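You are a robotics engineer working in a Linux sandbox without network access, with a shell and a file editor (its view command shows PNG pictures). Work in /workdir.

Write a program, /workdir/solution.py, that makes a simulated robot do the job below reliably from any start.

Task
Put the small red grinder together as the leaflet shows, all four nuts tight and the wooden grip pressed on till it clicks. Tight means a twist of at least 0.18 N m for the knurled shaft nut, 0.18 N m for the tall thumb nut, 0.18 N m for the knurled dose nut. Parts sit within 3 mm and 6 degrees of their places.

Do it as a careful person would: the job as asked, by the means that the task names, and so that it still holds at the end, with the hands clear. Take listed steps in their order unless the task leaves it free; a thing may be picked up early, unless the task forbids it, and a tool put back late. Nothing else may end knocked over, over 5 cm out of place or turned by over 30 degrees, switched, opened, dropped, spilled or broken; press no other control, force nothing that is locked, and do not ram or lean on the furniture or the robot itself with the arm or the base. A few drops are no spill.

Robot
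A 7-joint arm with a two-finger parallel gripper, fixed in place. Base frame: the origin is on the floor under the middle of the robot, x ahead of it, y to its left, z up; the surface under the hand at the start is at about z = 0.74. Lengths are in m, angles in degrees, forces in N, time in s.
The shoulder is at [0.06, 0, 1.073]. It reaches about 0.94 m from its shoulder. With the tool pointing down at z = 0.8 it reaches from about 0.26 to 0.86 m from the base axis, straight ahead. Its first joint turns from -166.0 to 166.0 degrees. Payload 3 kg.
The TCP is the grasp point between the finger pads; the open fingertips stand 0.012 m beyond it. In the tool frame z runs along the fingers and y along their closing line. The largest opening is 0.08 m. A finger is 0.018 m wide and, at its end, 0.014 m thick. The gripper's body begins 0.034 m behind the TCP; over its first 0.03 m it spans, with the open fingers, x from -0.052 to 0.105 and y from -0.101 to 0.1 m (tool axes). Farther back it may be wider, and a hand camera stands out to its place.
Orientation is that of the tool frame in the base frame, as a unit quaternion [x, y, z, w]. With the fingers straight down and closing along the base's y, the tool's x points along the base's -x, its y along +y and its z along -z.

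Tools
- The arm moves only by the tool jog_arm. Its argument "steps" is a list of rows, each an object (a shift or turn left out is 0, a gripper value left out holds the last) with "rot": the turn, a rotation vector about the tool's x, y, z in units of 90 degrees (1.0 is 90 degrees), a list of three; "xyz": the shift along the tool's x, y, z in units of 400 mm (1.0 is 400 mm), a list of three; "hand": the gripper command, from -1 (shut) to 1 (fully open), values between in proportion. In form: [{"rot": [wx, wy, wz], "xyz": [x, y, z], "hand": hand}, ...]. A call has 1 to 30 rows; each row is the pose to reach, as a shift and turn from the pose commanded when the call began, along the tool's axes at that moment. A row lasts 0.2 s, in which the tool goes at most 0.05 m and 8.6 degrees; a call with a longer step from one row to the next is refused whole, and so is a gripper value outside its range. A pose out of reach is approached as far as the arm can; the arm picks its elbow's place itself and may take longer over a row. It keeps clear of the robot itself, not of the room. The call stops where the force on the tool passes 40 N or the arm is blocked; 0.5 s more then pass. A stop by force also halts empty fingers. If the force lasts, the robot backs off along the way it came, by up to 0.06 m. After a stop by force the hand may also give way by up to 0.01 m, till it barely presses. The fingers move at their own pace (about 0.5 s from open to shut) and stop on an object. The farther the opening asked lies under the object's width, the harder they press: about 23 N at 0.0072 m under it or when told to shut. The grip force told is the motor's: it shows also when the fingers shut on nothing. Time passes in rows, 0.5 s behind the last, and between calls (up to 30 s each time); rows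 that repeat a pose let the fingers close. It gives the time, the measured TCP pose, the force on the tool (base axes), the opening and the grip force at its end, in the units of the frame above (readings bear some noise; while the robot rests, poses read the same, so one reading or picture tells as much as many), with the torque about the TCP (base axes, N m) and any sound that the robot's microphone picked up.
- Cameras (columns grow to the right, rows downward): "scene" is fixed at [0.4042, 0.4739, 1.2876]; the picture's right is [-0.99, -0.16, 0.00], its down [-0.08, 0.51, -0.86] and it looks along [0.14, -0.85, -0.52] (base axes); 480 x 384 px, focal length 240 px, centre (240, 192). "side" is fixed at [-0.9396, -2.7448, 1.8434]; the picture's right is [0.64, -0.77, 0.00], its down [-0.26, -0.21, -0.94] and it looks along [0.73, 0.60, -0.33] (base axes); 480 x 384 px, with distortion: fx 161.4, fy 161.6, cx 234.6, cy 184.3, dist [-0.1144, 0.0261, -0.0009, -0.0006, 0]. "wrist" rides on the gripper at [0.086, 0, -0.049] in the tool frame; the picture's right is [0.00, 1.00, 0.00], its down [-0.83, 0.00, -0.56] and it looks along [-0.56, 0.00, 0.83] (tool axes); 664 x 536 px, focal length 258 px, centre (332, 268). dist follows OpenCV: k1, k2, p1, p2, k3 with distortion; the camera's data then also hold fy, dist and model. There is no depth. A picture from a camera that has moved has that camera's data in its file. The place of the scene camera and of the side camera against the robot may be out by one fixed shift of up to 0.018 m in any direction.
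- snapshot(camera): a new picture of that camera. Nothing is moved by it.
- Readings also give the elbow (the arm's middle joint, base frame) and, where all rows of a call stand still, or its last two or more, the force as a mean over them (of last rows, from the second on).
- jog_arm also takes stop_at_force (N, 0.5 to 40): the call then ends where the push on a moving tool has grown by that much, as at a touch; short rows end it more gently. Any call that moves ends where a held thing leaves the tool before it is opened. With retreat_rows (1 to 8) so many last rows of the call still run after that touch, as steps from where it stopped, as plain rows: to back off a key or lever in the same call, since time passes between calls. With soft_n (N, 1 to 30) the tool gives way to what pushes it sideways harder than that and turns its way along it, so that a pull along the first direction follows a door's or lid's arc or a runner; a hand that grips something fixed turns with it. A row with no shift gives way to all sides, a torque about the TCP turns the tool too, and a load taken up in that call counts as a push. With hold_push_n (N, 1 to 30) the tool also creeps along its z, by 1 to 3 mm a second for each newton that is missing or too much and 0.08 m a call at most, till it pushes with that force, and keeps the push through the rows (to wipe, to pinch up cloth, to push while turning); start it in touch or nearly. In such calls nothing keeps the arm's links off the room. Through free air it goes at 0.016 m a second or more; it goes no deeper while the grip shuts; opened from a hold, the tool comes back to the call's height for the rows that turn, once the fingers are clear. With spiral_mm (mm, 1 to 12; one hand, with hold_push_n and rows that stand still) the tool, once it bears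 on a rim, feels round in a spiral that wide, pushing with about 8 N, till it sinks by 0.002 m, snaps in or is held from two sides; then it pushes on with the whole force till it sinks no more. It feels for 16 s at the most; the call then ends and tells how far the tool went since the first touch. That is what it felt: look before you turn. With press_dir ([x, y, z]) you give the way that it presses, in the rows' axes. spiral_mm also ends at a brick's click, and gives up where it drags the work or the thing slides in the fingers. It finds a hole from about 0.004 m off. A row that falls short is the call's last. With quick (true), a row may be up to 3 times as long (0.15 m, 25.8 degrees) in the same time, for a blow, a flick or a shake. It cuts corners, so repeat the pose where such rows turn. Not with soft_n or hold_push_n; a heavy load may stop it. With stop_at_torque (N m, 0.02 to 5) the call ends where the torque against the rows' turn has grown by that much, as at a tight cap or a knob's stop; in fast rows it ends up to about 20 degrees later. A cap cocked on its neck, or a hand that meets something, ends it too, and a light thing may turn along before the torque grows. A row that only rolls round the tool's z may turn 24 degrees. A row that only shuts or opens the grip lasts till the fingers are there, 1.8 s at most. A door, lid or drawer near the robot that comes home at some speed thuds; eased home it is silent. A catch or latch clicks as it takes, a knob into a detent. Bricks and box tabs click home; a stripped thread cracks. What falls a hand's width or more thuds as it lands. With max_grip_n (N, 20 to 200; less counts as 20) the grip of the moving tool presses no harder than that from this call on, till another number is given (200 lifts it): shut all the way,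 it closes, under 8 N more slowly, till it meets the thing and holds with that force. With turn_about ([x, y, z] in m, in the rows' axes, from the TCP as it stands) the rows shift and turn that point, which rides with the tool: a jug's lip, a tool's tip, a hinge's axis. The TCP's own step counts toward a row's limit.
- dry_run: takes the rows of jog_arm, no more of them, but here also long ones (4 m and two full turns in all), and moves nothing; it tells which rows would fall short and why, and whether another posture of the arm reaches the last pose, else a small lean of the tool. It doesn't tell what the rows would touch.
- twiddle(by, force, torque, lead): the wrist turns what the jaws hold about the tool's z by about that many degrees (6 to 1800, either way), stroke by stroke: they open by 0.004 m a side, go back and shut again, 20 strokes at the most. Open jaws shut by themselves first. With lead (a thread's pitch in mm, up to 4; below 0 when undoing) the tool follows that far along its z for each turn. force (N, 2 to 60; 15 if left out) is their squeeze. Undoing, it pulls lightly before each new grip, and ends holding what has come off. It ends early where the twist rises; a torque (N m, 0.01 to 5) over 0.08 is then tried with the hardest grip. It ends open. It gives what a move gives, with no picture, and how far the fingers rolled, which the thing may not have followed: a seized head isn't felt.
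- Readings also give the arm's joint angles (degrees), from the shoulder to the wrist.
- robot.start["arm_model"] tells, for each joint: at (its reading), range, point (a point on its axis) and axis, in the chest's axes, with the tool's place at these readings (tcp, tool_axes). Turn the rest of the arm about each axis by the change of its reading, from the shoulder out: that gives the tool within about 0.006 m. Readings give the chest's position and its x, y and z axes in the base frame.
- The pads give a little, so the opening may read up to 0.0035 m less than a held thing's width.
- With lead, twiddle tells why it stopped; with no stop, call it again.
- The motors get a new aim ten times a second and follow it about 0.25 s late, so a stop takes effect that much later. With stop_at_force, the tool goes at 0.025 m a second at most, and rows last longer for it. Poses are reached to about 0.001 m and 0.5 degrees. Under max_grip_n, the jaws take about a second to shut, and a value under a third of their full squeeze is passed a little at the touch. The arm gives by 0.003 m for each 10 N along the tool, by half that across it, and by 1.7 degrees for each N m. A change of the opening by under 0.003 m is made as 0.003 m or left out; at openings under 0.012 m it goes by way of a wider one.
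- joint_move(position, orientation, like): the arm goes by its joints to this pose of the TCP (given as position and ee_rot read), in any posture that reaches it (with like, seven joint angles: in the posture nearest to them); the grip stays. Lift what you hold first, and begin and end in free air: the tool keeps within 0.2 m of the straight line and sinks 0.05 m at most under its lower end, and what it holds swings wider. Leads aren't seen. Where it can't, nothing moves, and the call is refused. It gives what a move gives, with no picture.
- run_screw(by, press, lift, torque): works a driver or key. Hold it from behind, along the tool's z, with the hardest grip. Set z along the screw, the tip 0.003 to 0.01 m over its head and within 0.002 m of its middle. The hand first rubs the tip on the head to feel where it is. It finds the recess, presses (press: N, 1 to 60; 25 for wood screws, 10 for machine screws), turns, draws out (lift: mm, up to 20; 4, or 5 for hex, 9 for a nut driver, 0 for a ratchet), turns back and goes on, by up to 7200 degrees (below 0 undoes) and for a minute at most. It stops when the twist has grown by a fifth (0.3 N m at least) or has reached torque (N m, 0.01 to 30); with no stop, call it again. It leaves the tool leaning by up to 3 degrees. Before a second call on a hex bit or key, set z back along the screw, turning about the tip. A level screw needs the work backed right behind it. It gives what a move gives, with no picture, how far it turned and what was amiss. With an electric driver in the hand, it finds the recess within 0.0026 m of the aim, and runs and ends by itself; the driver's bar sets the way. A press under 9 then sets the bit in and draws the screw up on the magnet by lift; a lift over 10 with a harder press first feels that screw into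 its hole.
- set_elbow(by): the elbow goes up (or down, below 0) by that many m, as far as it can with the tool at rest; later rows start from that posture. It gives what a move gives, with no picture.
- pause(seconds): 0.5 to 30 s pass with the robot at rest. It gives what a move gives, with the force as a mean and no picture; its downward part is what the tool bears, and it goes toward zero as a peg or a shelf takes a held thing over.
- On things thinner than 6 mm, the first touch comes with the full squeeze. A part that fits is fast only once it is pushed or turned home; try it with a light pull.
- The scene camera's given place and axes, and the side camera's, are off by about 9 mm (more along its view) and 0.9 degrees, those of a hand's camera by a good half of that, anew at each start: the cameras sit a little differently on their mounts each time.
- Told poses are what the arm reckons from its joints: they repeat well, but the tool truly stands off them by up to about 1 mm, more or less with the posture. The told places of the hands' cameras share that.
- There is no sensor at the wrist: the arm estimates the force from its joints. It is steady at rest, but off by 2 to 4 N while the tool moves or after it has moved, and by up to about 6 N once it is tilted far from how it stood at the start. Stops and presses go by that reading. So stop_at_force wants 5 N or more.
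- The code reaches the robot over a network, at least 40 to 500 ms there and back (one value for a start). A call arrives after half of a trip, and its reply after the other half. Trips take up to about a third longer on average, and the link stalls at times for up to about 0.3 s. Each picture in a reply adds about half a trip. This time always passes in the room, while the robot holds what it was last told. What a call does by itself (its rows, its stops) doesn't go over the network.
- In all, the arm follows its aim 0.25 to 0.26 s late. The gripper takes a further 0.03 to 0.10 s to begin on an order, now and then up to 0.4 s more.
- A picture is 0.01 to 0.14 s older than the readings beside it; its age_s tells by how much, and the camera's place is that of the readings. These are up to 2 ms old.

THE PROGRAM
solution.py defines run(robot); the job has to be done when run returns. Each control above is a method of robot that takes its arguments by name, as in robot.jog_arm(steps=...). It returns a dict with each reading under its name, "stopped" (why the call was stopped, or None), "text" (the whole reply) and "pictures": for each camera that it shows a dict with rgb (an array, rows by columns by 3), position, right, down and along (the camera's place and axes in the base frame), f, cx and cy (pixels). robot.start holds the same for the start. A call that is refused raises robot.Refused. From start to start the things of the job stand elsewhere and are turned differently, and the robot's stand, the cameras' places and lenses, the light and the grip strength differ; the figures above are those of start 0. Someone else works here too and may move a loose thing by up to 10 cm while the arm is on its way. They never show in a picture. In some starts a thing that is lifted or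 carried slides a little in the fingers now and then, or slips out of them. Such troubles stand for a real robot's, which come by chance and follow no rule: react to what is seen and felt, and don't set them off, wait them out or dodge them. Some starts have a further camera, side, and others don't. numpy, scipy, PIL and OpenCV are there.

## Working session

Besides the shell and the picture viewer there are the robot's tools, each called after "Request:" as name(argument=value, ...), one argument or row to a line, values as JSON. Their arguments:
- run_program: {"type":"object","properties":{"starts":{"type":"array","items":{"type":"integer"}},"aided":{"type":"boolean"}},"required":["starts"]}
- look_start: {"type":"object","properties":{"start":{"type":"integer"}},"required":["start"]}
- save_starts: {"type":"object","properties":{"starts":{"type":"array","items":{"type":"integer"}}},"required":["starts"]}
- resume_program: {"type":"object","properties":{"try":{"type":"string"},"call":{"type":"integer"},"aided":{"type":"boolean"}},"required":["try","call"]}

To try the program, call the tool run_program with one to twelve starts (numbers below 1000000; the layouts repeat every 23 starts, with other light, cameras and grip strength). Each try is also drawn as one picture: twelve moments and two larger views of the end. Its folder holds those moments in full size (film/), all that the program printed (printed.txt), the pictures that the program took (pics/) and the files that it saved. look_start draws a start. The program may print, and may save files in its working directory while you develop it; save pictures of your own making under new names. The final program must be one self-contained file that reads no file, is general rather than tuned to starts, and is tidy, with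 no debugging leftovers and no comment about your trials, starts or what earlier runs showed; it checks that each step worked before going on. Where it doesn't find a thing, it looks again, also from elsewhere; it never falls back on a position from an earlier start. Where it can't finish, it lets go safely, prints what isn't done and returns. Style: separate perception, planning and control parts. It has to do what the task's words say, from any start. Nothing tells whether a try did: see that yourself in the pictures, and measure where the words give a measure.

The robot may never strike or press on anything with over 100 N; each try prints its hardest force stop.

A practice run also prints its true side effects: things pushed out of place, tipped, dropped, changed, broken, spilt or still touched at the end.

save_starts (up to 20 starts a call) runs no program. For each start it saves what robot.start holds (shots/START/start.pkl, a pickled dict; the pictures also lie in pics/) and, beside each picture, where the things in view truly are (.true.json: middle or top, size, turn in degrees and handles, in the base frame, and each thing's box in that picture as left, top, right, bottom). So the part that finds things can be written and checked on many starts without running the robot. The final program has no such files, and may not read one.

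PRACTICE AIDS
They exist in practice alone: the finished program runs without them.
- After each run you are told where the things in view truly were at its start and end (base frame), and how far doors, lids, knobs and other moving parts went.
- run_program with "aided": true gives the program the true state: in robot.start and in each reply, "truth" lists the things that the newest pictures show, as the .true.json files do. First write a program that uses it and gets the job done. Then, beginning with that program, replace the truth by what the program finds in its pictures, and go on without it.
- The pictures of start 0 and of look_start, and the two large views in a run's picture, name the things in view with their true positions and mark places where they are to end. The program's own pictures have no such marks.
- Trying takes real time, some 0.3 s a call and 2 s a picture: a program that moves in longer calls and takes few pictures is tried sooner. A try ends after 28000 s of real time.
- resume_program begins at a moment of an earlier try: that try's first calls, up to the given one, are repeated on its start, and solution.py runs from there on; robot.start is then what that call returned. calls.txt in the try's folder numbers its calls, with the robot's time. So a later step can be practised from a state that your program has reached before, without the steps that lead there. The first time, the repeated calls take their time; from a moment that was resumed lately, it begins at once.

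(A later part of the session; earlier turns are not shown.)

```bash
cd /workdir && cat src/d_gone.py src/d_know.py
```

```text
def directions(step):
    """Slopes and headings of directions that lie about a step apart all over the sphere."""
    return [(slope, azimuth) for slope in np.linspace(0, np.pi, round(np.pi / step) + 1) for azimuth in
            np.linspace(0, 2 * np.pi, max(1, round(2 * np.pi * np.sin(slope) / step)), endpoint=False)]


@functools.lru_cache(maxsize=None)
def aspects(kind):
    """Rotations for all the ways in which a thing can lie; sides to see it from, and its outline from each."""
    spins = np.arange(0, 360 / kind.folds, 30 if kind.folds < 6 else 20) * DEG if kind.folds else [0]
    rotations = np.array([turn(Z * azimuth) @ turn(Y * slope) @ turn(Z * spin)
                          for slope, azimuth in directions(15 * DEG) for spin in spins])
    sides = np.array([np.sin(slope) * level(azimuth) + np.cos(slope) * Z for slope, azimuth in directions(12 * DEG)])
    shape, outlines = kind.shape, []
    for side in sides:
        points, ways = shape.outline(shape.middle + 0.25 * side, shape.span / 16)
        outlines.append(np.array([points - shape.middle, ways])[:, np.linspace(0, len(points) - 1, 64).astype(int)])
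    return rotations, sides, np.array(outlines)


class Rummage(Search):
    """Looks for a thing that has fallen, and may lie any way up and on or against anything."""

    def __init__(self, body, views, kind, known):
        super().__init__(body, views)
        self.kind = kind
        self.known = [thing for thing in known if thing.kind is not NEXT_TABLE]
        self.screens = [(thing.shape, thing.pose) for thing in self.known
                        if thing.shape.high[2] > 25 * MM and thing.kind is not GLASS]

    def unexplained(self, view):
        """The picture's edges, less those of the known things."""
        explained = 1 - view.uncovered([(thing.shape, thing.pose) for thing in self.known if thing.loose or thing.kind is EASEL])
        for thing in self.known:
            others = [screen for screen in self.screens if screen[1] is not thing.pose]
            explained[tuple(np.round(visible_outline(view, thing.shape, thing.pose, others, 1.5)[1]).astype(int).T[::-1])] = 1
        return np.linalg.norm(view.grain, axis=2) * (1 - cv2.dilate(explained, np.ones((5, 5))))

    def tinted(self, view):
        """How well each pixel or a neighbour has its colour, from 0 to 1."""
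        return cv2.dilate(view.tint(self.kind.tint, self.body), np.ones((5, 5))) * view.clear / np.float32(255)

    def perches(self):
        """Points at which its middle may be: a little over the table or over a known thing."""
        span = self.kind.shape.span
        step = max(span / 5, 5 * MM)
        cells = np.mgrid[TOP_LOW[0]:TOP_HIGH[0]:step, TOP_LOW[1]:TOP_HIGH[1]:step, 0:1].reshape(3, -1).T
        floors = np.vstack([apply(self.body, cells)] + [apply(thing.pose, thing.shape.skin(step))
                                                        for thing in self.known if thing.kind is not EASEL])
        points = np.vstack([floors + share * span * Z for share in (0.3, 0.7)])
        points = points[np.unique(np.round(points / step), axis=0, return_index=True)[1]]
        return points[BODY.shape.distance(apply(inverse(self.body), points)) > 2 * MM]

    def traces(self, count):
        """The places about which the views show the most of its colour and of unexplained edges."""
        points, span = self.perches(), self.kind.shape.span
        alike = [(thing.shape, thing.pose) for thing in self.known if thing.kind.tint == self.kind.tint]
        sums, weights = np.zeros((2, len(points)))
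        for view in self.views:
            bare = view.uncovered(alike) * np.float32(0.15 * (self.kind.tint != "steel"))
            summed = cv2.integral((np.maximum(0, self.unexplained(view) - 0.3) + bare) * self.tinted(view))
            pixels, size = view.project(points), span * view.focal / np.linalg.norm(points - view.camera[:3, 3], axis=1)
            seen = view.shows(pixels)
            seen[seen] = ~screened(points[seen], view.camera[:3, 3], self.screens)
            for share in (0.45, 0.85):
                (left, top), (right, bottom) = (np.clip(pixels[seen] + 1 + side * share * size[seen, None], 0,
                                                        view.clear.shape[::-1]).astype(int).T for side in (-1, 1))
                inside = summed[bottom, right] - summed[bottom, left] - summed[top, right] + summed[top, left]
                sums[seen] += np.sqrt(np.maximum(inside, 0)) / share / span
            weights[seen] += size[seen] / span
        scores, places = sums / (weights + 800), []
        for _ in range(count):
            places.append(points[scores.argmax()])
            scores[np.linalg.norm(points - places[-1], axis=1) < max(span, 20 * MM)] = 0
        return places

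    def guesses(self, middle, step, views, count):
        """Poses within three steps of a place that the views bear out, the best first, no two alike."""
        shape, (rotations, sides, outlines) = self.kind.shape, aspects(self.kind)
        grid = np.array(list(itertools.product(range(-3, 4), repeat=3)))
        places = middle + step * grid[np.linalg.norm(grid, axis=1) < 3.5]
        scores = np.zeros((len(places), len(rotations)))
        for view in views:
            eye = view.camera[:3, 3] - middle
            points, ways = outlines[(eye @ rotations @ sides.T).argmax(axis=1)].swapaxes(0, 1) @ rotations.swapaxes(1, 2)
            pixels = view.project(middle + points)
            along = np.float32(doubled(unit(view.project(middle + points + 1e-4 * ways) - pixels)))
            along -= 0.7 * along.mean(axis=1, keepdims=True)
            hidden = screened(middle + points[:, ::4].reshape(-1, 3), view.camera[:3, 3], self.screens)
            along *= ~hidden.reshape(len(points), -1, 1).repeat(4, axis=1)
            grain = cv2.GaussianBlur(view.grain * self.tinted(view)[..., None], (0, 0),
                                     0.5 * step * view.focal / np.linalg.norm(eye))
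            for row, shift in zip(scores, view.project(places) - view.project(middle)):
                row -= np.einsum("ijk,ijk->i", sample(grain, np.float32(pixels + shift)), along)
        depths = (rotations[:, 2] @ (shape.skin(shape.span / 5) - shape.middle).T).min(axis=1)
        scores[places[:, 2:] + depths < TABLE - step - 0.1 * shape.span] = -np.inf
        for _ in range(count):
            place, best = np.unravel_index(scores.argmax(), scores.shape)
            yield frame(places[place] - rotations[best] @ shape.middle, rotations[best])
            scores[:, rotations[:, :, 2] @ rotations[best, :, 2] > 0.9] = -np.inf

    def refine(self, pose, views):
        """Fits a rough pose; gives the pose, its score and how much of the views' edges it explains."""
        kind, shape = self.kind, self.kind.shape
        spread = np.r_[[shape.span / 8] * 3, 8 * DEG, 8 * DEG, 8 * DEG * bool(kind.folds)]
        pose = fit(shape, pose, views, spread, (7, 5, 4, 3, 2), self.screens, (np.eye(3), pose[:3, :3]))
        if kind.folds:
            pose = max((pose @ frame(rotation=turn(Z * spin * DEG)) for spin in range(0, 360 // kind.folds, 6)),
                       key=lambda spun: mean_support(shape, spun, views))
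        pose = fit(shape, pose, views, spread, (4, 3, 2, 1.5), self.screens, (np.eye(3), pose[:3, :3]))
        score = likeness(kind, pose, views, self.body, self.screens) * self.poise(pose)
        return pose, score, sum(support(shape, pose, view, self.screens).sum() for view in views)

    def poise(self, pose):
        """How well the table and the known things would bear it at that pose: 0 if it floats or reaches into them."""
        points = apply(pose, self.kind.shape.skin(2 * MM))
        gaps = np.min([points[:, 2] - TABLE] + [thing.shape.distance(apply(inverse(thing.pose), points))
                                                for thing in self.known], axis=0)
        sunk = points[:, 2].min() < TABLE - 5 * MM or np.mean(gaps < -2 * MM) > 0.08 or np.mean(gaps < 0.7 * MM) > 0.5
        if sunk or gaps.min() > 4 * MM:
            return 0.0
        feet = cv2.convexHull(np.float32(points[gaps < max(0.0, gaps.min()) + 2.5 * MM, :2] / MM))
        inside = cv2.pointPolygonTest(feet, tuple(apply(pose, self.kind.centre)[:2] / MM), True)
        return float(np.interp(inside, (-8, -2), (0.65, 1)))

    def match(self, place):
        """The score and pose of the best match about a place."""
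        shape, found = self.kind.shape, []
        for step in np.maximum(shape.span / np.array([6, 12]), 2 * MM):
            views = self.best_views(shape, frame(place - shape.middle), self.screens)
            if not views:
                return 0.0, None
            guesses = list(self.guesses(place, step, views, 3))
            found += [self.refine(pose, views) for pose in guesses]
            pose, score, _ = max(found, key=lambda entry: entry[1] * entry[2])
            place = apply(pose if score > 0.4 else guesses[0], shape.middle)
        return score, pose

    def suspects(self):
        """The few best matches that lie apart, the best first."""
        found = []
        for score, pose in sorted(map(self.match, self.traces(7)), key=lambda entry: -entry[0]):
            thing = Thing(self.kind, pose, loose=True) if score > 0.17 else None
            if thing and all(np.linalg.norm(thing.middle - other.middle) > 15 * MM for other in found):
                found.append(thing)
        return found[:3]


class Group:
    """Things that are fitted to the pictures as one, given in the frame of the first."""

    def __init__(self, things):
        self.members = [(thing.shape, inverse(things[0].pose) @ thing.pose) for thing in things]
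        self.middle = apply(inverse(things[0].pose), things[-1].middle)

    def outline(self, eye, step):
        found = []
        for member in self.members:
            shape, pose = member
            points, ways = shape.outline(apply(inverse(pose), eye), step)
            points = apply(pose, points)
            seen = ~screened(points, eye, [other for other in self.members if other is not member])
            found.append((points[seen], ways[seen] @ pose[:3, :3].T))
        return tuple(map(np.vstack, zip(*found)))


def mean_support(shape, pose, views, screens=()):
    edges = np.concatenate([support(shape, pose, view, screens) for view in views])
    return edges.sum() / (len(edges) + 10)


class Imprint:
    """The edges that one picture shows of a thing, which are followed more surely than those of its drawing."""

    def __init__(self, kind, pose, view):
        shape, back = kind.shape, inverse(pose) @ view.camera
        self.middle, self.span = shape.middle, shape.span
        found = [(*visible_outline(view, shape, pose, spacing=2), 2.5, 0.4)]
        if kind is not GLASS:
            skin = shape.skin(max(shape.span / 24, 0.7 * MM))
            points = apply(inverse(back), skin[~shape.hides(skin, back[:3, 3])])
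            pixels = view.pixels(points)
            grain = sample(view.grain, pixels)
            marks = np.flatnonzero(view.shows(pixels) & (np.linalg.norm(grain, axis=1) > 0.7))
            marks = marks[::1 + len(marks) // 400]
            normals = level(np.arctan2(grain[marks, 1], grain[marks, 0]) / 2)[:2].T
            found.append((points[marks], pixels[marks], normals, 1.0, 0.75))
        edges = []
        for points, pixels, normals, reach, least in found:
            shifts = edge_offsets(view, pixels, normals, reach)[0][:, None] * normals
            shown = (sample(view.grain, pixels + shifts) * doubled(normals)).sum(axis=1) > least
            points[:, :2] += shifts * points[:, 2:] / view.focal
            edges.append((apply(back, points[shown]), (normals[shown, ::-1] * [1, -1]) @ back[:3, :2].T))
        self.edges = tuple(map(np.vstack, zip(*edges)))

    def outline(self, eye, step):
        return self.edges


class Load(Thing):
    """A thing in the fingers, with its pose in the tool's frame. It is first seen just as it has been gripped."""

    def __init__(self, kind, pose, view):
        super().__init__(kind, pose)
        self.opening = view.opening
        self.spins = bool(kind.folds) and self.opening > 8 * MM
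        views = [view.from_tool()]
        ray = unit((self.middle - views[0].camera[:3, 3]) * [1, 0, 1])
        spread = np.r_[0.15 * MM, 0.4 * MM, MM, 0.2 * DEG, 0.2 * DEG, 2 * DEG * self.spins]
        self.move(fit(self.shape, self.spun(self.shape, views), views, spread, (4, 3, 2.5, 2),
                      axes=(np.array([ray, Y, np.cross(ray, Y)]).T, pose[:3, :3])))
        self.imprint = Imprint(kind, self.pose, views[0])

    def spun(self, shape, views):
        """Its pose, turned about its own axis as far as the views show."""
        spins = np.arange(-18, 19, 1.5) * DEG if self.spins else np.zeros(1)
        poses = np.array([self.pose @ frame(rotation=turn(Z * spin)) for spin in spins])
        return poses[np.argmax(sweep(shape, poses, views, 0.8 * MM, eye=views[0].camera[:3, 3]) - np.abs(spins) / 10)]

    def track(self, view):
        """Follows it if it has slid along the pads or turned between them; gives how well it shows."""
        views, pad = [view.from_tool()], frame(PAD_MIDDLE * Z)
        slides = np.array(list(itertools.product(np.arange(-6, 7, 1.5) * MM, np.arange(-10, 11) * MM, np.arange(-30, 31, 3) * DEG)))
        slid = np.array([pad @ frame((x, 0, z), turn(Y * swing)) for x, z, swing in slides]) @ inverse(pad) @ self.pose
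        scores = sweep(self.imprint, slid, views, 0.8 * MM) - np.abs(slides) @ [10, 3, 0.2]
        spread = np.r_[MM, 0.3 * MM, 1.5 * MM, 0.5 * DEG, 1.5 * DEG, (2 if self.spins else 0.5) * DEG]
        best = mean_support(self.imprint, self.pose, views) + 0.08, self.pose
        for guess in (self.pose, self.spun(self.imprint, views), slid[scores.argmax()]):
            pose = fit(self.imprint, guess, views, spread, (2.5, 2, 1.5, 1.5), axes=(np.eye(3), np.c_[X, Y, guess[:3, 2]]))
            sideways = abs((apply(pose, self.shape.middle) - self.middle)[0])
            best = max(best, (mean_support(self.imprint, pose, views) - 20 * sideways, pose), key=lambda entry: entry[0])
        self.move(best[1])
        return best[0]


class Bench:
    """What is known of the things on the table."""

    def __init__(self, body):
        self.body = Thing(BODY, body)
        self.things = [self.body]
        self.surveyed = False
        self.fitted = {}
        self.missing = list(INVENTORY)
        self.fallen = set()
        self.clue = None
        self.decoys = []

    def loose(self, kind):
        return [thing for thing in self.things if thing.loose and thing.kind is kind]

    def screens(self, thing=None):
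        return [(other.shape, other.pose) for other in self.things if other is not thing and other.high[2] > TABLE + 25 * MM]

    def calibrate(self, views):
        """Finds how the camera sits on the hand, and with that the grinder's pose, from views all round it."""
        pose, mount = frame(np.r_[self.body.pose[:2, 3], TABLE], self.body.pose[:3, :3]), views[0].mount
        guesses = np.vstack([neighbours(shifted(pose, lift * Z), 4 * MM, 8, np.radians([-3, 0, 3]))
                             for lift in np.arange(-20, 21, 4) * MM])
        seen = np.array([guesses[sweep(BODY.shape, guesses, [view], 4 * MM, eye=view.camera[:3, 3]).argmax()] for view in views])
        slopes = np.array([np.c_[X, Y, -view.camera[:3, :3]] for view in views])
        offsets, trust = seen[:, :3, 3] - pose[:3, 3], np.ones(len(views))
        for _ in range(8):
            weighted = np.vstack(slopes * trust[:, None, None]).T
            shifts = np.linalg.solve(weighted @ np.vstack(slopes) + 0.02 * np.eye(5), weighted @ offsets.ravel())
            trust = 1 / (1 + np.sum((slopes @ shifts - offsets) ** 2, axis=1) / (5 * MM) ** 2)
        pose = shifted(pose, np.r_[shifts[:2], 0])
        mount.error = mount.error @ frame(shifts[2:])
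        for reaches in ((8, 6, 4, 3, 2), (4, 3, 2, 1.5, 1.2)):
            pose = fit(BODY.shape, pose, views, np.r_[5 * MM, 5 * MM, 0, 0, 0, 2 * DEG], reaches,
                       mount_spread=np.r_[[4 * MM] * 3, [0.5 * DEG] * 3])
        self.body.move(pose)
        return mean_support(BODY.shape, self.body.pose, views)

    def search(self, views, least, about=None):
        """Looks for the missing things that have not fallen, all over the table or about a point."""
        low, high = TOP_LOW, TOP_HIGH
        if about is not None:
            middle = apply(inverse(self.body.pose), about)[:2]
            low, high = np.clip([middle - 0.2, middle + 0.2], TOP_LOW, TOP_HIGH)
        search = Search(self.body.pose, views, low, high)
        for kind in sorted((kind for kind in self.missing if kind not in self.fallen), key=INVENTORY.index):
            known = self.things + [decoy for decoy in self.decoys if decoy.kind is kind and least < 0.5]
            score, pose = search.find(kind, known)
            if score >= least:
                self.add(kind, pose)

    def add(self, kind, pose):
        self.missing.remove(kind)
        self.things.append(max(Thing(kind, pose).versions(), key=lambda version: version.pose[2, 2]))
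        self.things[-1].loose = bool(kind.holds)

    def drop(self, thing):
        """Notes that a thing has fallen from its pose, so that it may be anywhere and any way up."""
        self.things = [other for other in self.things if other is not thing]
        self.missing.append(thing.kind)
        self.fallen.add(thing.kind)
        self.clue = thing.middle

    def lose(self, thing):
        self.things.remove(thing)
        self.missing.append(thing.kind)
        self.decoys.append(thing)

    def confirm(self, thing, views):
        """Measures a loose thing anew; tells whether it is there, or None if the views do not show its place."""
        screens, points = self.screens(thing), thing.points()
        views = [view for view in views if np.mean(view.shows(view.project(points))
                                                   & ~screened(points, view.camera[:3, 3], screens)) > 0.6]
        if not views:
            return None
        if thing.low[2] > TABLE + 14 * MM and BODY.shape.distance(apply(inverse(self.body.pose), thing.middle)) < 0.12:
            there = self.inspect(thing, views, 0)
        else:
            pose = settle(thing.kind, thing.pose, views, screens, 2 * MM, (5, 4, 3, 2, 1.5))
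            there = bool(likeness(thing.kind, pose, views, self.body.pose, screens) >= 0.3
                         or mean_support(thing.shape, pose, views, screens) > 0.55)
            thing.move(pose if there else thing.pose)
        if there and thing.kind is HOUSING:
            thing.move(facing(thing.pose, views, screens))
        return there

    def review(self, views, about):
        """Checks the loose things near a point and follows those that have moved; tells whether none has."""
        near = [thing for thing in self.things if thing.loose and np.linalg.norm(thing.middle - about) < 0.16 + thing.shape.span]
        gone = [thing for thing in near if self.confirm(thing, views) is False]
        for thing in gone:
            self.lose(thing)
        if gone:
            self.search(views, 0.5, about)
            self.clue = about
        return not gone

    def sighted_body(self, views, screens):
        """The grinder's pose as these views show it, which takes up the arm's small errors in this posture."""
        return fit(Group([self.body, *self.fitted.values()]), self.body.pose, views, np.r_[[MM] * 3, [0.15 * DEG] * 3],
                   (4, 3, 2, 1.5), screens)

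    def inspect(self, part, views, rise):
        """Measures a part that should be on the grinder, or up to so far above; tells whether it shows there."""
        kind = part.kind
        seen = self.sighted_body(views, [(part.shape, part.pose)]) @ inverse(self.body.pose)
        screens = [(thing.shape, seen @ thing.pose) for thing in (self.body, *self.fitted.values())
                   if thing.kind is not GLASS and thing is not part]
        spread = np.r_[1.5 * MM, 1.5 * MM, 1.5 * MM, 2 * DEG, 2 * DEG, 4 * DEG * bool(kind.folds)]
        found = []
        for lift in np.arange(0, rise + 5 * MM, 5 * MM):
            pose = fit(part.shape, shifted(seen @ part.pose, lift * Z), views, spread, (6, 5, 4, 3, 2, 1.5), screens)
            found.append((mean_support(part.shape, pose, views, screens), pose))
            if found[-1][0] > 0.5:
                break
        score, pose = max(found, key=lambda entry: entry[0])
        part.move(inverse(seen) @ pose)
        return bool(score > 0.33)
```

```bash
cd /workdir && cat dev/lg.sh dev/inject.py dev/trip.py; for k in 70 71 72 74; do echo == $k; grep -v '^ *call\|^[0-9]* ' runs/017_start$k/log.txt | wc -l; ls runs/017_start$k; done
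```

```text
#!/bin/bash
# lg.sh RUN [from [to [v]]]
f=/workdir/runs/$1/log.txt; a=${2:--1}; b=${3:-99}
awk -v a=$a -v b=$b -v v="$4" 'BEGIN{s=-1} /^== step/{s=$3} s>=a && s<=b { if (v=="v" || $0 !~ /^  #/ || $0 ~ /stopped|REFUSED|twid|sound|spiral|click/) print }' $f | grep -v ' snap$' | sed -e 's/  */ /g' -e 's/\[ /[/g' -e 's/ \]/]/g' -e 's/: the force on the tool changed by as much.*/ (force)/' -e 's/jog_//' | cut -c1-${W:-260}
# ---- dev only: lets go of the load on purpose during a carry, to get falls to practise on ----
DROP=dict(armed=None,done=False,at=None)
_call=Arm.call
def _inj_call(arm,control,**kw):
    d=DROP['armed']
    if d is not None and control=='jog_arm' and F.load is not None and len(kw['steps'])>0 and 'xyz' in kw['steps'][0]:
        rows=kw['steps']; P=[arm.aim@frame(np.array(r['xyz'])*0.4,turn(np.array(r['rot'])*90*DEG))@F.load.pose for r in rows]
        near=[i for i,p in enumerate(P) if np.linalg.norm((apply(p,F.load.shape.middle)-d[0])[:2])<=d[1]]
        if near:
            i=max(near[0]-1,0); DROP.update(armed=None,done=True,at=P[near[0]][:3,3])
            rows=[dict(r,hand=float(min(1,(arm.opening+0.01)/0.04-1))) if j>=i else r for j,r in enumerate(rows[:i+3])]
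            _call(arm,control,steps=rows); _call(arm,'jog_arm',steps=[{}]*2,stop_at_force=30); log(' INJECTED drop at',B(DROP['at']))
            arm.aim=arm.aim@frame(np.array(rows[-1]['xyz'])*0.4,turn(np.array(rows[-1]['rot'])*90*DEG))
            _call(arm,'jog_arm',steps=[{'hand':-1}]); arm.reading=dict(arm.reading,stopped='the held thing left the tool'); return
    _call(arm,control,**kw)
Arm.call=_inj_call
def _seed(robot): return np.random.default_rng(int(robot.start['pictures']['wrist']['rgb'].astype(np.int64).sum())%2**31)
# ---- dev only: drops some parts once each on the way to the grinder, and lets the program recover ----
_T={}; _fit1=Fitter.fit; _ins=Fitter.insert
def _tripfit(f,step):
    i=STEPS.index(step)
    if not _T:
        rng=_T['rng']=_seed(f.arm.robot); k=int(rng.choice(K0S)); _T['steps']=[j for j in range(k,k+NDROP) if j<19 and j not in (4,7)]; log('TRIP',_T['steps'])
    if i>max(_T['steps']): raise SystemExit
    _T['now']=i in _T['steps']; _sb[0]=0
    r=_fit1(f,step)
    if i in _T['steps']: log('RESULT',i,step.kind.name,r)
    return r
def _tripins(f,step,access):
    if _T['now']: _T['now']=False; DROP['armed']=(access.thing.middle,_T['rng'].uniform(0.008,0.16)+0.15*(step.kind is TRAY))
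    try: return _ins(f,step,access)
    finally: DROP['armed']=None
Fitter.fit=_tripfit; Fitter.insert=_tripins
K0S=[0,0,2,5,8,8,10,12,14]; NDROP=4
== 70
19
calls.txt
film.png
log.txt
printed.txt
solution.py
trace.pkl
== 71
7
calls.txt
film.png
log.txt
printed.txt
solution.py
trace.pkl
== 72
15
calls.txt
film.png
log.txt
printed.txt
solution.py
trace.pkl
== 74
5
calls.txt
film.png
log.txt
printed.txt
solution.py
trace.pkl
```

```bash
cd /workdir && cat dev/spy.py; W=220 dev/lg.sh 017_start70 14
```

```text
# ---- development harness (never part of the final file) ----
import pickle,time,traceback,sys as _sys
np.set_printoptions(precision=1,suppress=True,linewidth=200)
LOG=[]; LOADS=[]; REPLIES=[]; STATES={}; F=None
def log(*a):
    LOG.append(' '.join(map(str,a)))
def B(p): return apply(inverse(F.bench.body.pose),p)*1000 if F.bench else np.array(p)*1000
def lean_of(T): return np.degrees(np.arccos(np.clip(abs(T[2,2]),0,1)))
_SKIP=('time','position','ee_rot','force','ft_torque','opening','grasp_force','joint angles','elbow','chest position','chest axes',"joints allow a turn about the tool's z of",'mean force','stops so far','truth')
class Spy:
    def __init__(s,r,n=0): s.r=r; s.start=r.start; s.Refused=r.Refused; s.n=n; s.truth=None
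    def __getattr__(s,name):
        def f(**kw):
            s.n+=1
            try: rep=getattr(s.r,name)(**kw)
            except s.r.Refused as e: log(f'  #{s.n} {name} REFUSED {e}'); REPLIES.append((s.n,name,kw,str(e))); raise
            keep={k:v for k,v in rep.items() if k!='pictures'}
            keep['pictures']={c:{k:v for k,v in p.items() if k!='rgb'} for c,p in (rep.get('pictures') or {}).items()}
            REPLIES.append((s.n,name,kw,keep))
            if name=='snapshot':
                s.truth=rep.get('truth'); log(f'  #{s.n} snap')
            elif name!='pause':
                T=frame(rep['position'],Rotation.from_quat(rep['ee_rot']).as_matrix())
                extra=[x[:150] for x in rep['text'].split('\n') if x.split(':')[0] not in _SKIP]
                args={k:(len(v) if k=='steps' else round(v,2) if isinstance(v,float) else v) for k,v in kw.items() if k not in ('press_dir','position','orientation','like')}
                hand=kw.get('steps',[{}])[0].get('hand')
                log(f"  #{s.n} {name[:4]}{list(args.values())}{'' if hand is None else ' h%.0f'%((hand+1)*40)} t{rep['time']:.0f} {B(T[:3,3])} l{lean_of(T):.0f} F{np.array(rep['force'])} o{rep['opening']*1000:.1f} g{rep['grasp_force']:.0f} q{np.round(rep['joint angles']).astype(int)}",*extra)
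            return rep
        return f
def _wrap(owner,name,before=None,after=None):
    orig=owner[name] if isinstance(owner,dict) else getattr(owner,name)
    def f(*a,**k):
        note=before(*a,**k) if before else None
        t=time.process_time(); r=orig(*a,**k)
        if after: after(r,note,time.process_time()-t,*a,**k)
        return r
    if isinstance(owner,dict): owner[name]=f
    else: setattr(owner,name,f)
def _diff(a,b,R=np.eye(3)): return f"d{R.T@(b[:3,3]-a[:3,3])*1000} r{R.T@turn_vector(b@inverse(a))/DEG}"
def _acc(a):
    T=a.thing.pose@a.grasp; return f"c{a.cost:.1f} lean{lean_of(T):.0f} w{a.width*1000:.0f} o{a.opening*1000:.0f}{'B' if a.open_way else ''}{'S' if a.held_way else ''} t{tilt(a.thing.pose)/DEG:.0f} at{B(a.thing.middle)} q{np.degrees(a.joints).round().astype(int)}"
def _truth(kind,p):
    names={'spring':'coil spring','shaft nut':'knurled shaft nut','thumb nut':'tall thumb nut','sweeper':'doser sweeper','dose nut':'knurled dose nut','wooden grip':'wooden lever grip','small lid':'small doser lid','hopper':'amber hopper','large lid':'large hopper lid'}
    c=[t for t in F.arm.robot.truth or [] if t['name']==names.get(kind.name,kind.name)]
    if not c: return ''
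    t=min(c,key=lambda t:np.linalg.norm(t['centre']-p))
    if np.linalg.norm(t['centre']-p)>0.06: return ''
    return f"TRUTH off{B(t['centre'])-B(p)} tilt{t.get('tilt')} yaw{t['yaw']-90-heading(F.bench.body.pose[:3,0])/DEG:.0f}"
_lk=[0]
_wrap(globals(),'likeness',None,lambda r,n,t,*a,**k:_lk.__setitem__(0,r))
_ms=[0]
_wrap(globals(),'mean_support',None,lambda r,n,t,*a,**k:_ms.append(r))
def _mid(L,v): return apply(v.tool@L.pose,L.shape.middle[2]*Z)
_wrap(Load,'__init__',None,lambda r,n,t,L,kind,pose,v:log(f" grip {kind.name} s{mean_support(L.shape,L.pose,[v.from_tool()]):.2f} n{len(L.imprint.edges[0])} o{v.opening*1000:.1f}",_diff(pose,L.pose),_truth(kind,_mid(L,v))) or LOADS.append((F.arm.robot.n,kind.name,pose,L.pose)))
_wrap(Load,'track',lambda L,v:L.pose,lambda r,n,t,L,v:log(f" track s{r:.2f}",'SLID '+_diff(n,L.pose) if n is not L.pose else '',_truth(L.kind,_mid(L,v))))
def _trav(r,n,t,f,goal,joints):
    q=f.arm.joints; c=f.room.crowding(f.arm.chain.links(np.array([q,joints])))
    if c[0]>c[1]+1 or abs(q-joints).max()>45*DEG: log(' posture',np.degrees(q).round().astype(int),'planned',np.degrees(joints).round().astype(int),'crowding',c)
_wrap(Worker,'travel',None,_trav)
_wrap(Bench,'calibrate',None,lambda r,n,t,b,v:log(f" calib s{r:.2f} n{len(v)} body",b.body.pose[:3,3]*1000,heading(b.body.pose[:3,0])/DEG,'mount',v[0].mount.error[:3,3]*1000,turn_vector(v[0].mount.error)/DEG))
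_wrap(Bench,'search',lambda b,*a:list(b.things),lambda r,n,t,b,v,least,about=None:log(f" search {least} {t:.0f}s found",[f"{x.kind.name}{B(x.middle).round().astype(int)}" for x in b.things if x not in n],'missing',[k.name for k in b.missing]))
_wrap(Bench,'confirm',lambda b,th,v:th.pose,lambda r,n,t,b,th,v:log(f" confirm {th.kind.name} {r} s{_lk[0]:.2f} n{len(v)}",_diff(n,th.pose),_truth(th.kind,apply(th.pose,th.shape.middle[2]*Z))) if r is not None and (len(v)>2 or not r or _lk[0]<.45 or apart(n,th.pose)[0]>3*MM) else None)
_wrap(Bench,'sighted_body',None,lambda r,n,t,b,*a:log(" body",_diff(b.body.pose,r,r[:3,:3])) if apart(b.body.pose,r)[0]>1.2*MM else None)
_wrap(Bench,'inspect',lambda b,p,*a:(p.pose,len(_ms)),lambda r,n,t,b,p,v,rise:log(f" inspect {p.kind.name} s{max(_ms[n[1]:]):.2f}",_diff(n[0],p.pose,b.body.pose[:3,:3]),_truth(p.kind,apply(p.pose,p.shape.middle[2]*Z))))
_wrap(Planner,'transfer',None,lambda r,n,t,*a:log(f" plan {t:.0f}s",r[0] and f"{r[0].pick.thing.kind.name} {'direct' if r[1] else 'ASIDE'} {r[0].cost:.1f} [{_acc(r[0].pick)}] -> [{_acc(r[0].place)}]"))
_wrap(Rummage,'suspects',None,lambda r,n,t,R:log(f" suspects {R.kind.name} {t:.0f}s",[f"{B(x.middle).round().astype(int)}t{tilt(x.pose)/DEG:.0f}" for x in r]))
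_wrap(Rummage,'match',None,lambda r,n,t,R,p:log(f" match s{r[0]:.2f}",r[1] is not None and (B(apply(r[1],R.kind.shape.middle)),f"t{tilt(r[1])/DEG:.0f}",_truth(R.kind,apply(r[1],R.kind.shape.middle)))) if len(R.views)<=3 and r[0]>0.15 else None)
def _pack(t): return t.kind.name,t.pose,t.loose
def _state():
    b=F.bench; return dict(n=F.arm.robot.n,things=[_pack(t) for t in b.things],fitted=[b.things.index(t) for t in b.fitted.values()],missing=[k.name for k in b.missing],aim=F.arm.aim,mount=(F.arm.mount.samples[-9:],F.arm.mount.told,F.arm.mount.error),first=FIRST)
def _step(f,step):
    i=STEPS.index(step); STATES[i]=_state(); log(f"== step {i} {step.kind.name} (call {F.arm.robot.n})"); _save()
    if i>=globals().get('STOP',99): raise SystemExit
_wrap(Fitter,'fit',_step)
_wrap(Fitter,'still_sits',lambda f,s:log('== step 19 recheck',s.kind.name))
_init=Setback.__init__
_sb=[0]
def _setback(s,*a):
    log(' SETBACK',*a); _init(s,*a); _sb[0]+=1
    if _sb[0]>globals().get('MAXSB',12) or F.arm.robot.n>2200: log('ABORT'); raise SystemExit
Setback.__init__=_setback
def _save():
    open('log.txt','w').write('\n'.join(LOG)+'\n'); pickle.dump(dict(replies=REPLIES,states=STATES,first=FIRST,loads=LOADS),open('trace.pkl','wb'))
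def _restore(F,S):
    K={k.name:k for k in globals().values() if isinstance(k,Kind)}
    b=F.bench=Bench(S['things'][0][1]); b.surveyed=True; b.things+=[Thing(K[n],p,l) for n,p,l in S['things'][1:]]; b.fitted={s:b.things[i] for s,i in zip(STEPS,S['fitted'])}; b.missing=[K[n] for n in S['missing']]
    F.arm.aim=S['aim']; F.arm.mount.samples,F.arm.mount.told,F.arm.mount.error=S['mount']
def run(robot):
    global F,FIRST
    S=globals().get('RESUME'); spy=Spy(robot,S['n'] if S else 0)
    FIRST=S['first'] if S else {k:v for k,v in robot.start.items() if k!='pictures'}
    try:
        if S:
            spy.start=dict(FIRST,pictures=robot.start.get('pictures') or {'wrist':dict(f=258,cx=332,cy=268,rgb=np.zeros((536,664,3)),right=X,down=Y,along=Z,position=Z)}); F=Fitter(spy); _restore(F,S); spy.pause(seconds=0.5); F.arm.reading=REPLIES[-1][3]
            if 'experiment' in globals(): experiment(F)
            else:
                F.explore=lambda:True; F.fetch_early=lambda:True; fit0=F.fit; F.fit=lambda step:fit0(step) if STEPS.index(step)>=S['step'] else True
                [print('not done',s.kind.name) for s in F.assemble()[:1]]
        else:
            F=Fitter(spy); [print('not done',s.kind.name) for s in F.assemble()[:1]]
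    except SystemExit: pass
    except Exception: log(traceback.format_exc()); print('CRASH',traceback.format_exc()[-200:])
    try: STATES['end']=_state()
    except Exception: pass
    log('hardest',[r[3].get('stops so far') for r in REPLIES if isinstance(r[3],dict) and 'stops so far' in r[3]][-1:]); _save()

_print=print
def print(*a):
    if a and isinstance(a[0],Exception) and not isinstance(a[0],Setback): _print('ERROR',a[0]); log('ERROR',traceback.format_exc())
    if a and str(a[0]).startswith(('CRASH','not done')): _print(*a); log(*a)
== step 14 small lid (call 703)
 plan 0s small lid direct 0.0 [c0.0 lean0 w16 o29 t0 at[122.3 381.5 15.5] q[9 41 0 107 0 31 -41]] -> [c0.0 lean0 w16 o29 t0 at[112. -0. 187.] q[46 7 0 132 0 41 -49]]
 confirm small lid True s0.76 n3 d[0.1 0.2 -0.2] r[0. -0.1 -0.] TRUTH off[0. -0.1 -0.5] tilt0 yaw-89
 grip small lid s0.72 n316 o16.5 d[-0.2 0. -0.2] r[-0. 0. 0.] TRUTH off[0.2 0.4 -0.7] tilt0 yaw-89
 INJECTED drop at [87.4 94.9 197.7]
 SETBACK the small lid has slipped
 search 0.5 0s found [] missing ['small lid']
 suspects small lid 7s ['[45 188 17]t148', '[232 186 21]t153', '[276 363 42]t90']
 match s0.56 (array([46.3, 184. , 16.9]), 't150', 'TRUTH off[0.7 0.1 0.1] tilt150 yaw2')
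 search 0.3 0s found [] missing []
 confirm small lid True s0.40 n2 d[-1.2 0.2 0.1] r[-0.3 -0.4 0.] TRUTH off[0. -0.4 -0.] tilt150 yaw2
 plan 0s None
 SETBACK the hand cannot get at the small lid
 search 0.5 0s found [] missing ['small lid']
 suspects small lid 7s ['[48 180 15]t149', '[-30 620 41]t87']
 match s0.55 (array([48.8, 177.5, 16.4]), 't150', 'TRUTH off[1. -0.4 0.6] tilt150 yaw2')
 search 0.3 0s found [] missing []
 confirm small lid True s0.44 n2 d[-0.7 0.5 0.2] r[-0.3 -0.8 0.] TRUTH off[0.3 -0.5 0.3] tilt150 yaw2
 plan 0s None
 SETBACK the hand cannot get at the small lid
 posture [14 0 46 120 -1 60 100] planned [60 0 0 120 0 60 100] crowding [0. 0.]
 search 0.5 0s found [] missing ['small lid']
 suspects small lid 6s ['[50 174 17]t147', '[-26 625 40]t92', '[295 592 39]t46']
 match s0.53 (array([51.1, 171. , 15.9]), 't150', 'TRUTH off[0.8 -0.3 1.1] tilt150 yaw2')
 search 0.3 0s found [] missing []
 confirm small lid True s0.43 n2 d[-0.7 0.1 0.8] r[0.1 -0.7 0.] TRUTH off[0.5 0.2 0.2] tilt150 yaw2
 plan 0s None
 SETBACK the hand cannot get at the small lid
RESULT 14 small lid False
 posture [15 0 45 120 -1 60 100] planned [60 0 0 120 0 60 100] crowding [0. 0.]
 search 0.5 0s found [] missing ['small lid']
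 suspects small lid 6s ['[53 167 16]t147']
 match s0.41 (array([53.1, 165.2, 16.9]), 't150', 'TRUTH off[0.2 -0.2 0.1] tilt150 yaw2')
 SETBACK there is no free way
 SETBACK there is no free way
 search 0.5 0s found [] missing ['small lid']
 suspects small lid 7s ['[54 162 15]t150', '[21 622 42]t76']
 match s0.40 (array([55.4, 159.1, 16.9]), 't150', 'TRUTH off[0.1 -0.4 0.1] tilt150 yaw2')
 search 0.5 0s found [] missing ['small lid']
 suspects small lid 8s ['[57 155 15]t148', '[22 597 44]t100']
 match s0.36 (array([57.7, 152.5, 17.]), 't150', 'TRUTH off[1.2 -0.2 -0.] tilt150 yaw2')
 search 0.5 0s found [] missing ['small lid']
 suspects small lid 8s ['[57 153 22]t147']
 match s0.31 (array([60.1, 146. , 16.9]), 't150', 'TRUTH off[1. -0.1 0.1] tilt150 yaw2')
 search 0.3 0s found [] missing ['small lid']
not done small lid
hardest []
```

```bash
cd /workdir && W=220 dev/lg.sh 017_start71 2 | head -70; echo ======; W=220 dev/lg.sh 017_start74 0 | head -70
```

```text
== step 2 shaft nut (call 118)
 plan 0s shaft nut direct 0.5 [c0.3 lean15 w30 o43 t1 at[47.6 -231. 7.3] q[91 39 -9 115 -20 26 -78]] -> [c0.3 lean15 w30 o43 t0 at[0. -0. 176.] q[62 15 -2 121 -15 54 -45]]
 confirm shaft nut True s1.11 n3 d[-0.2 -0. -0.2] r[0.1 0.1 0.] TRUTH off[-0.6 -0.5 -0.1] tilt0 yaw205
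 grip shaft nut s0.73 n339 o27.3 d[-0.1 -0.1 -0.1] r[0. 0.1 0.] TRUTH off[-0.7 -0.3 -0.2] tilt0 yaw204
 INJECTED drop at [3.5 -72.2 209.2]
 SETBACK the shaft nut has slipped
 search 0.5 0s found [] missing ['shaft nut']
 suspects shaft nut 6s ['[-34 -102 14]t91']
 match s0.90 (array([-33.2, -101.5, 14.9]), 't90', 'TRUTH off[-0.6 -0.1 -0.9] tilt90 yaw-26')
 search 0.3 0s found [] missing []
 plan 2s None
 SETBACK the hand cannot get at the shaft nut
 search 0.5 0s found [] missing ['shaft nut']
 suspects shaft nut 6s ['[-34 -102 14]t89']
 match s0.90 (array([-33.2, -101.5, 14.8]), 't90', 'TRUTH off[-0.5 -0. -0.8] tilt90 yaw-26')
 search 0.3 0s found [] missing []
 plan 2s None
 SETBACK the hand cannot get at the shaft nut
 search 0.5 0s found [] missing ['shaft nut']
 suspects shaft nut 6s ['[-34 -102 14]t91']
 match s0.88 (array([-33.3, -101.5, 14.9]), 't90', 'TRUTH off[-0.5 -0. -0.9] tilt90 yaw-26')
 search 0.3 0s found [] missing []
 plan 2s None
 SETBACK the hand cannot get at the shaft nut
RESULT 2 shaft nut False
 search 0.5 0s found [] missing ['shaft nut']
 suspects shaft nut 6s ['[-33 -102 14]t92']
 match s0.88 (array([-33.3, -101.3, 14.7]), 't90', 'TRUTH off[-0.5 -0.2 -0.7] tilt90 yaw-26')
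 search 0.3 0s found [] missing []
not done shaft nut
hardest []
======
== step 0 burr carrier (call 50)
 plan 0s burr carrier direct 2.9 [c0.8 lean5 w24 o37 t0 at[234.8 -74.4 8.] q[64 18 2 155 4 12 13]] -> [c1.1 lean5 w24 o37 t0 at[1.5 0. 152.5] q[50 20 1 116 4 48 33]]
 confirm burr carrier True s0.78 n3 d[-0.3 -0.2 0.4] r[-0.2 0.1 -0.1] TRUTH off[2.1 0.9 -1.1] tilt0 yaw35
 grip burr carrier s0.57 n468 o23.0 d[0. -0.1 0.2] r[0. 0. -0.3] TRUTH off[1.5 1.2 0.] tilt0 yaw35
 INJECTED drop at [-0. 0. 205.5]
 SETBACK the burr carrier has slipped
 inspect burr carrier s0.01 d[-1.2 3.5 24.5] r[6.1 0. -4.9] TRUTH off[26.4 14.7 -12.] tilt35 yaw108
 inspect burr carrier s0.01 d[-0.8 2.3 25.9] r[3.4 1.2 -1.7] TRUTH off[25.9 15.6 -13.4] tilt35 yaw108
 SETBACK the burr carrier does not sit right
 search 0.5 0s found [] missing ['burr carrier']
 suspects burr carrier 12s ['[279 191 31]t90', '[279 319 25]t88']
 match s0.28 (array([261.8, 203.2, 36.8]), 't60', '')
 posture [51 -2 -46 149 -6 45 -9] planned [6 -1 0 148 -4 45 -11] crowding [0. 0.]
 posture [49 -4 -55 154 16 33 -119] planned [-5 -2 0 153 21 33 -123] crowding [0. 0.]
 search 0.5 0s found [] missing ['burr carrier']
 suspects burr carrier 13s ['[244 -593 17]t135']
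 match s0.35 (array([243.3, -609.3, 24.2]), 't91', '')
 search 0.5 0s found [] missing ['burr carrier']
 suspects burr carrier 13s []
 search 0.3 0s found [] missing ['burr carrier']
 search 0.5 0s found [] missing ['burr carrier']
 suspects burr carrier 13s ['[-1 -599 19]t138', '[-111 -597 19]t42', '[-256 -593 22]t41']
 match s0.21 (array([-3.3, -602.3, 28.8]), 't90', '')
 SETBACK there is no free way
 search 0.5 0s found [] missing ['burr carrier']
 suspects burr carrier 13s ['[-20 -594 22]t42', '[-219 -591 23]t42', '[297 -523 19]t101']
 match s0.34 (array([-246.1, -587.5, 25.5]), 't38', '')
 match s0.26 (array([287. , -513.1, 25.3]), 't78', '')
 search 0.5 0s found [] missing ['burr carrier']
 suspects burr carrier 14s ['[-131 -593 21]t40', '[-289 -604 13]t140']
 match s0.24 (array([-116.9, -584.2, 15.]), 't136', '')
 search 0.3 0s found [] missing ['burr carrier']
 SETBACK the burr carrier is not to be seen
 search 0.5 0s found [] missing ['burr carrier']
 suspects burr carrier 12s ['[250 -591 18]t137']
 match s0.32 (array([243.1, -616.4, 24.1]), 't88', '')
 search 0.5 0s found [] missing ['burr carrier']
 suspects burr carrier 12s ['[244 -597 16]t128']
 match s0.29 (array([243.2, -608.9, 24.]), 't91', '')
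 search 0.3 0s found [] missing ['burr carrier']
 SETBACK the burr carrier is not to be seen
 search 0.5 0s found [] missing ['burr carrier']
 suspects burr carrier 12s ['[-108 -591 25]t43', '[-64 -604 27]t73', '[299 -143 26]t59']
 match s0.17 (array([-64.2, -601.3, 17.5]), 't44', '')
 match s0.21 (array([299.8, -156.6, 29.1]), 't100', '')
 search 0.5 0s found [] missing ['burr carrier']
 suspects burr carrier 12s ['[-19 -605 26]t64', '[241 -591 15]t140', '[169 -606 20]t108']
 match s0.51 (array([-28.1, -612.5, 29.6]), 't93', '')
 search 0.3 0s found [] missing []
 confirm burr carrier False s0.27 n2 d[0. 0. 0.] r[0. 0. 0.] 
 search 0.5 0s found [] missing ['burr carrier']
 SETBACK something is not where it was
 SETBACK there is no free way
 SETBACK there is no free way
 search 0.5 0s found [] missing ['burr carrier']
 match s0.33 (array([265.3, -600.6, 21.4]), 't63', '')
 match s0.23 (array([89.2, -614.5, 28.4]), 't95', '')
 match s0.16 (array([-181.5, -613.4, 26.]), 't95', '')
 match s0.18 (array([12.6, -613.7, 26.4]), 't93', '')
 match s0.24 (array([185.1, -593.4, 24.1]), 't126', '')
 suspects burr carrier 10s ['[265 -601 21]t63', '[185 -593 24]t126', '[89 -614 28]t95']
 match s0.31 (array([248.6, -608.8, 21.4]), 't90', '')
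 match s0.30 (array([191.5, -599.9, 25.4]), 't115', '')
 search 0.5 0s found [] missing ['burr carrier']
 suspects burr carrier 12s ['[189 -595 29]t117', '[44 -597 28]t56', '[262 -598 26]t57']
 match s0.36 (array([170.3, -608.9, 28.4]), 't73', '')
 match s0.24 (array([37.1, -600.5, 32.4]), 't72', '')
 #664 [12] t1329 [283.1 -602.3 149.1] l1 F[-0.3 -0.2 0.2] o37.1 g0 q[116 44 -7 80 6 57 71] stopped in row 11: the arm was blocked (arm near the robot's body); the commanded pose is now the measured one
 SETBACK the arm was stopped on its way
RESULT 0 burr carrier False
```

```bash
cd /workdir && W=220 dev/lg.sh 017_start72 8 | head -70
```

```text
== step 8 doser star (call 433)
 plan 0s doser star direct 8.0 [c3.7 lean20 w22 o35 t0 at[-146.9 2.6 10.3] q[8 69 4 52 11 74 40]] -> [c3.2 lean20 w22 o35 t0 at[112. 0. 114.] q[27 9 -4 142 -41 29 -71]]
 posture [15 65 -9 55 23 76 36] planned [8 69 4 52 11 74 40] crowding [2.5 0.2]
 confirm doser star True s0.73 n3 d[-0.3 0.2 0.5] r[-0. -0.1 -0.] TRUTH off[0.2 -1.3 -0.7] tilt0 yaw196
 grip doser star s0.62 n576 o20.6 d[-0. -0.4 0.1] r[0.1 -0. -0.3] TRUTH off[0.6 -1. -0.6] tilt0 yaw196
 INJECTED drop at [81.9 1.5 215.7]
 SETBACK the doser star has slipped
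 search 0.5 0s found [] missing ['doser star']
 suspects doser star 14s ['[108 128 27]t15', '[280 186 37]t68', '[276 -397 33]t90']
 match s0.86 (array([107.2, 127.4, 26.1]), 't19', 'TRUTH off[-0.1 -0. -1.1] tilt18 yaw234')
 search 0.3 0s found [] missing []
 plan 1s hopper ASIDE 0.0 [c0.0 lean0 w3 o16 t0 at[56.8 229.3 49.8] q[-11 23 0 128 0 30 -41]] -> [c0.0 lean0 w3 o16 t0 at[84. -296. 49.] q[41 45 0 88 0 47 -49]]
 confirm hopper True s0.97 n3 d[0.7 0.1 0.3] r[0.1 -0.5 0.] TRUTH off[0.9 -0.6 -0.9] tilt0 yaw209
 grip hopper s0.66 n338 o3.8 d[0.1 -0.5 0.4] r[-0.3 0.4 -0.] TRUTH off[0.4 -0.7 -0.4] tilt0 yaw209
 track s0.57 TRUTH off[0.9 -0.4 -0.3] tilt0 yaw268
 plan 1s doser star direct 6.3 [c2.9 lean32 w22 o35S t18 at[107. 127.4 25.7] q[-11 23 9 137 53 36 -1]] -> [c2.3 lean30 w22 o35 t0 at[112. 0. 110.] q[30 10 -4 141 -56 34 -55]]
 confirm doser star True s0.74 n3 d[0.7 0.8 -0.1] r[1.8 -2. 0.3] TRUTH off[-0.3 -0.6 -1.2] tilt18 yaw234
 grip doser star s0.65 n574 o19.4 d[-0. -0.4 0.1] r[0.2 -0. -0.3] TRUTH off[-0.6 -0.7 -1.] tilt18 yaw235
 track s0.60 SLID d[-0.3 -0.1 0.3] r[1.2 0.5 -1.1] TRUTH off[-0.1 0.1 -0.4] tilt2 yaw62
 #557 [2, 6.0] t1477 [113.4 -1.8 129.7] l30 F[-1.9 0.2 2.1] o19.4 g42 q[40 11 -14 140 -52 35 -57] stopped in row 2 (force)
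 inspect doser star s0.58 d[0.1 0.3 0.1] r[0. 0.8 0.1] TRUTH off[-0.3 -0.9 -0.1] tilt0 yaw60
RESULT 8 doser star True
== step 9 dose plate (call 567)
 confirm grounds tray False s0.13 n2 d[0. 0. 0.] r[0. 0. 0.] TRUTH off[-24.3 -0. 0.6] tilt0 yaw205
 search 0.5 0s found ['grounds tray[126 155 8]'] missing []
 SETBACK something is not where it was
 search 0.3 0s found [] missing []
 plan 0s dose plate direct 1.5 [c0.3 lean16 w22 o35 t1 at[97.2 296.1 7.2] q[-5 29 -7 132 -21 29 -43]] -> [c0.8 lean15 w22 o35 t0 at[112. 0. 127.] q[23 7 -4 148 -29 14 -124]]
 confirm dose plate True s1.02 n3 d[-0.5 -0.5 0.7] r[0.3 -0. 0.] TRUTH off[0.4 -0.5 -0.1] tilt0 yaw219
 grip dose plate s0.67 n375 o21.0 d[-0.5 -0.3 -0.4] r[0. 0.1 0.] TRUTH off[0.1 0.6 -0.3] tilt0 yaw219
 INJECTED drop at [84.4 96.1 182.6]
 SETBACK the dose plate has slipped
 search 0.5 0s found [] missing ['dose plate']
 suspects dose plate 6s ['[42 129 8]t179', '[-7 1 187]t150']
 match s1.34 (array([42. , 129. , 7.8]), 't179', 'TRUTH off[-0.9 -0.6 -0.8] tilt180 yaw-80')
 search 0.3 0s found [] missing []
 confirm grounds tray True s0.96 n2 d[-3.2 -1.7 -0.1] r[-0.7 0.6 -1.3] TRUTH off[1.7 0.4 -0.1] tilt0 yaw204
 plan 2s None
 SETBACK the hand cannot get at the dose plate
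 search 0.5 0s found [] missing ['dose plate']
 suspects dose plate 5s ['[42 129 6]t178']
 match s1.34 (array([41.8, 128.9, 7.6]), 't179', 'TRUTH off[-0.7 -0.5 -0.6] tilt180 yaw-80')
 search 0.3 0s found [] missing []
 plan 2s None
 SETBACK the hand cannot get at the dose plate
 search 0.5 0s found [] missing ['dose plate']
 suspects dose plate 6s ['[42 129 8]t179']
 match s1.34 (array([41.8, 129. , 7.8]), 't179', 'TRUTH off[-0.8 -0.6 -0.8] tilt180 yaw-80')
 search 0.3 0s found [] missing []
 plan 2s None
 SETBACK the hand cannot get at the dose plate
RESULT 9 dose plate False
 search 0.5 0s found [] missing ['dose plate']
 suspects dose plate 5s ['[42 129 7]t178']
 match s1.33 (array([41.9, 128.9, 7.9]), 't179', 'TRUTH off[-0.9 -0.4 -0.9] tilt180 yaw-80')
 search 0.3 0s found [] missing []
not done dose plate
hardest []
```

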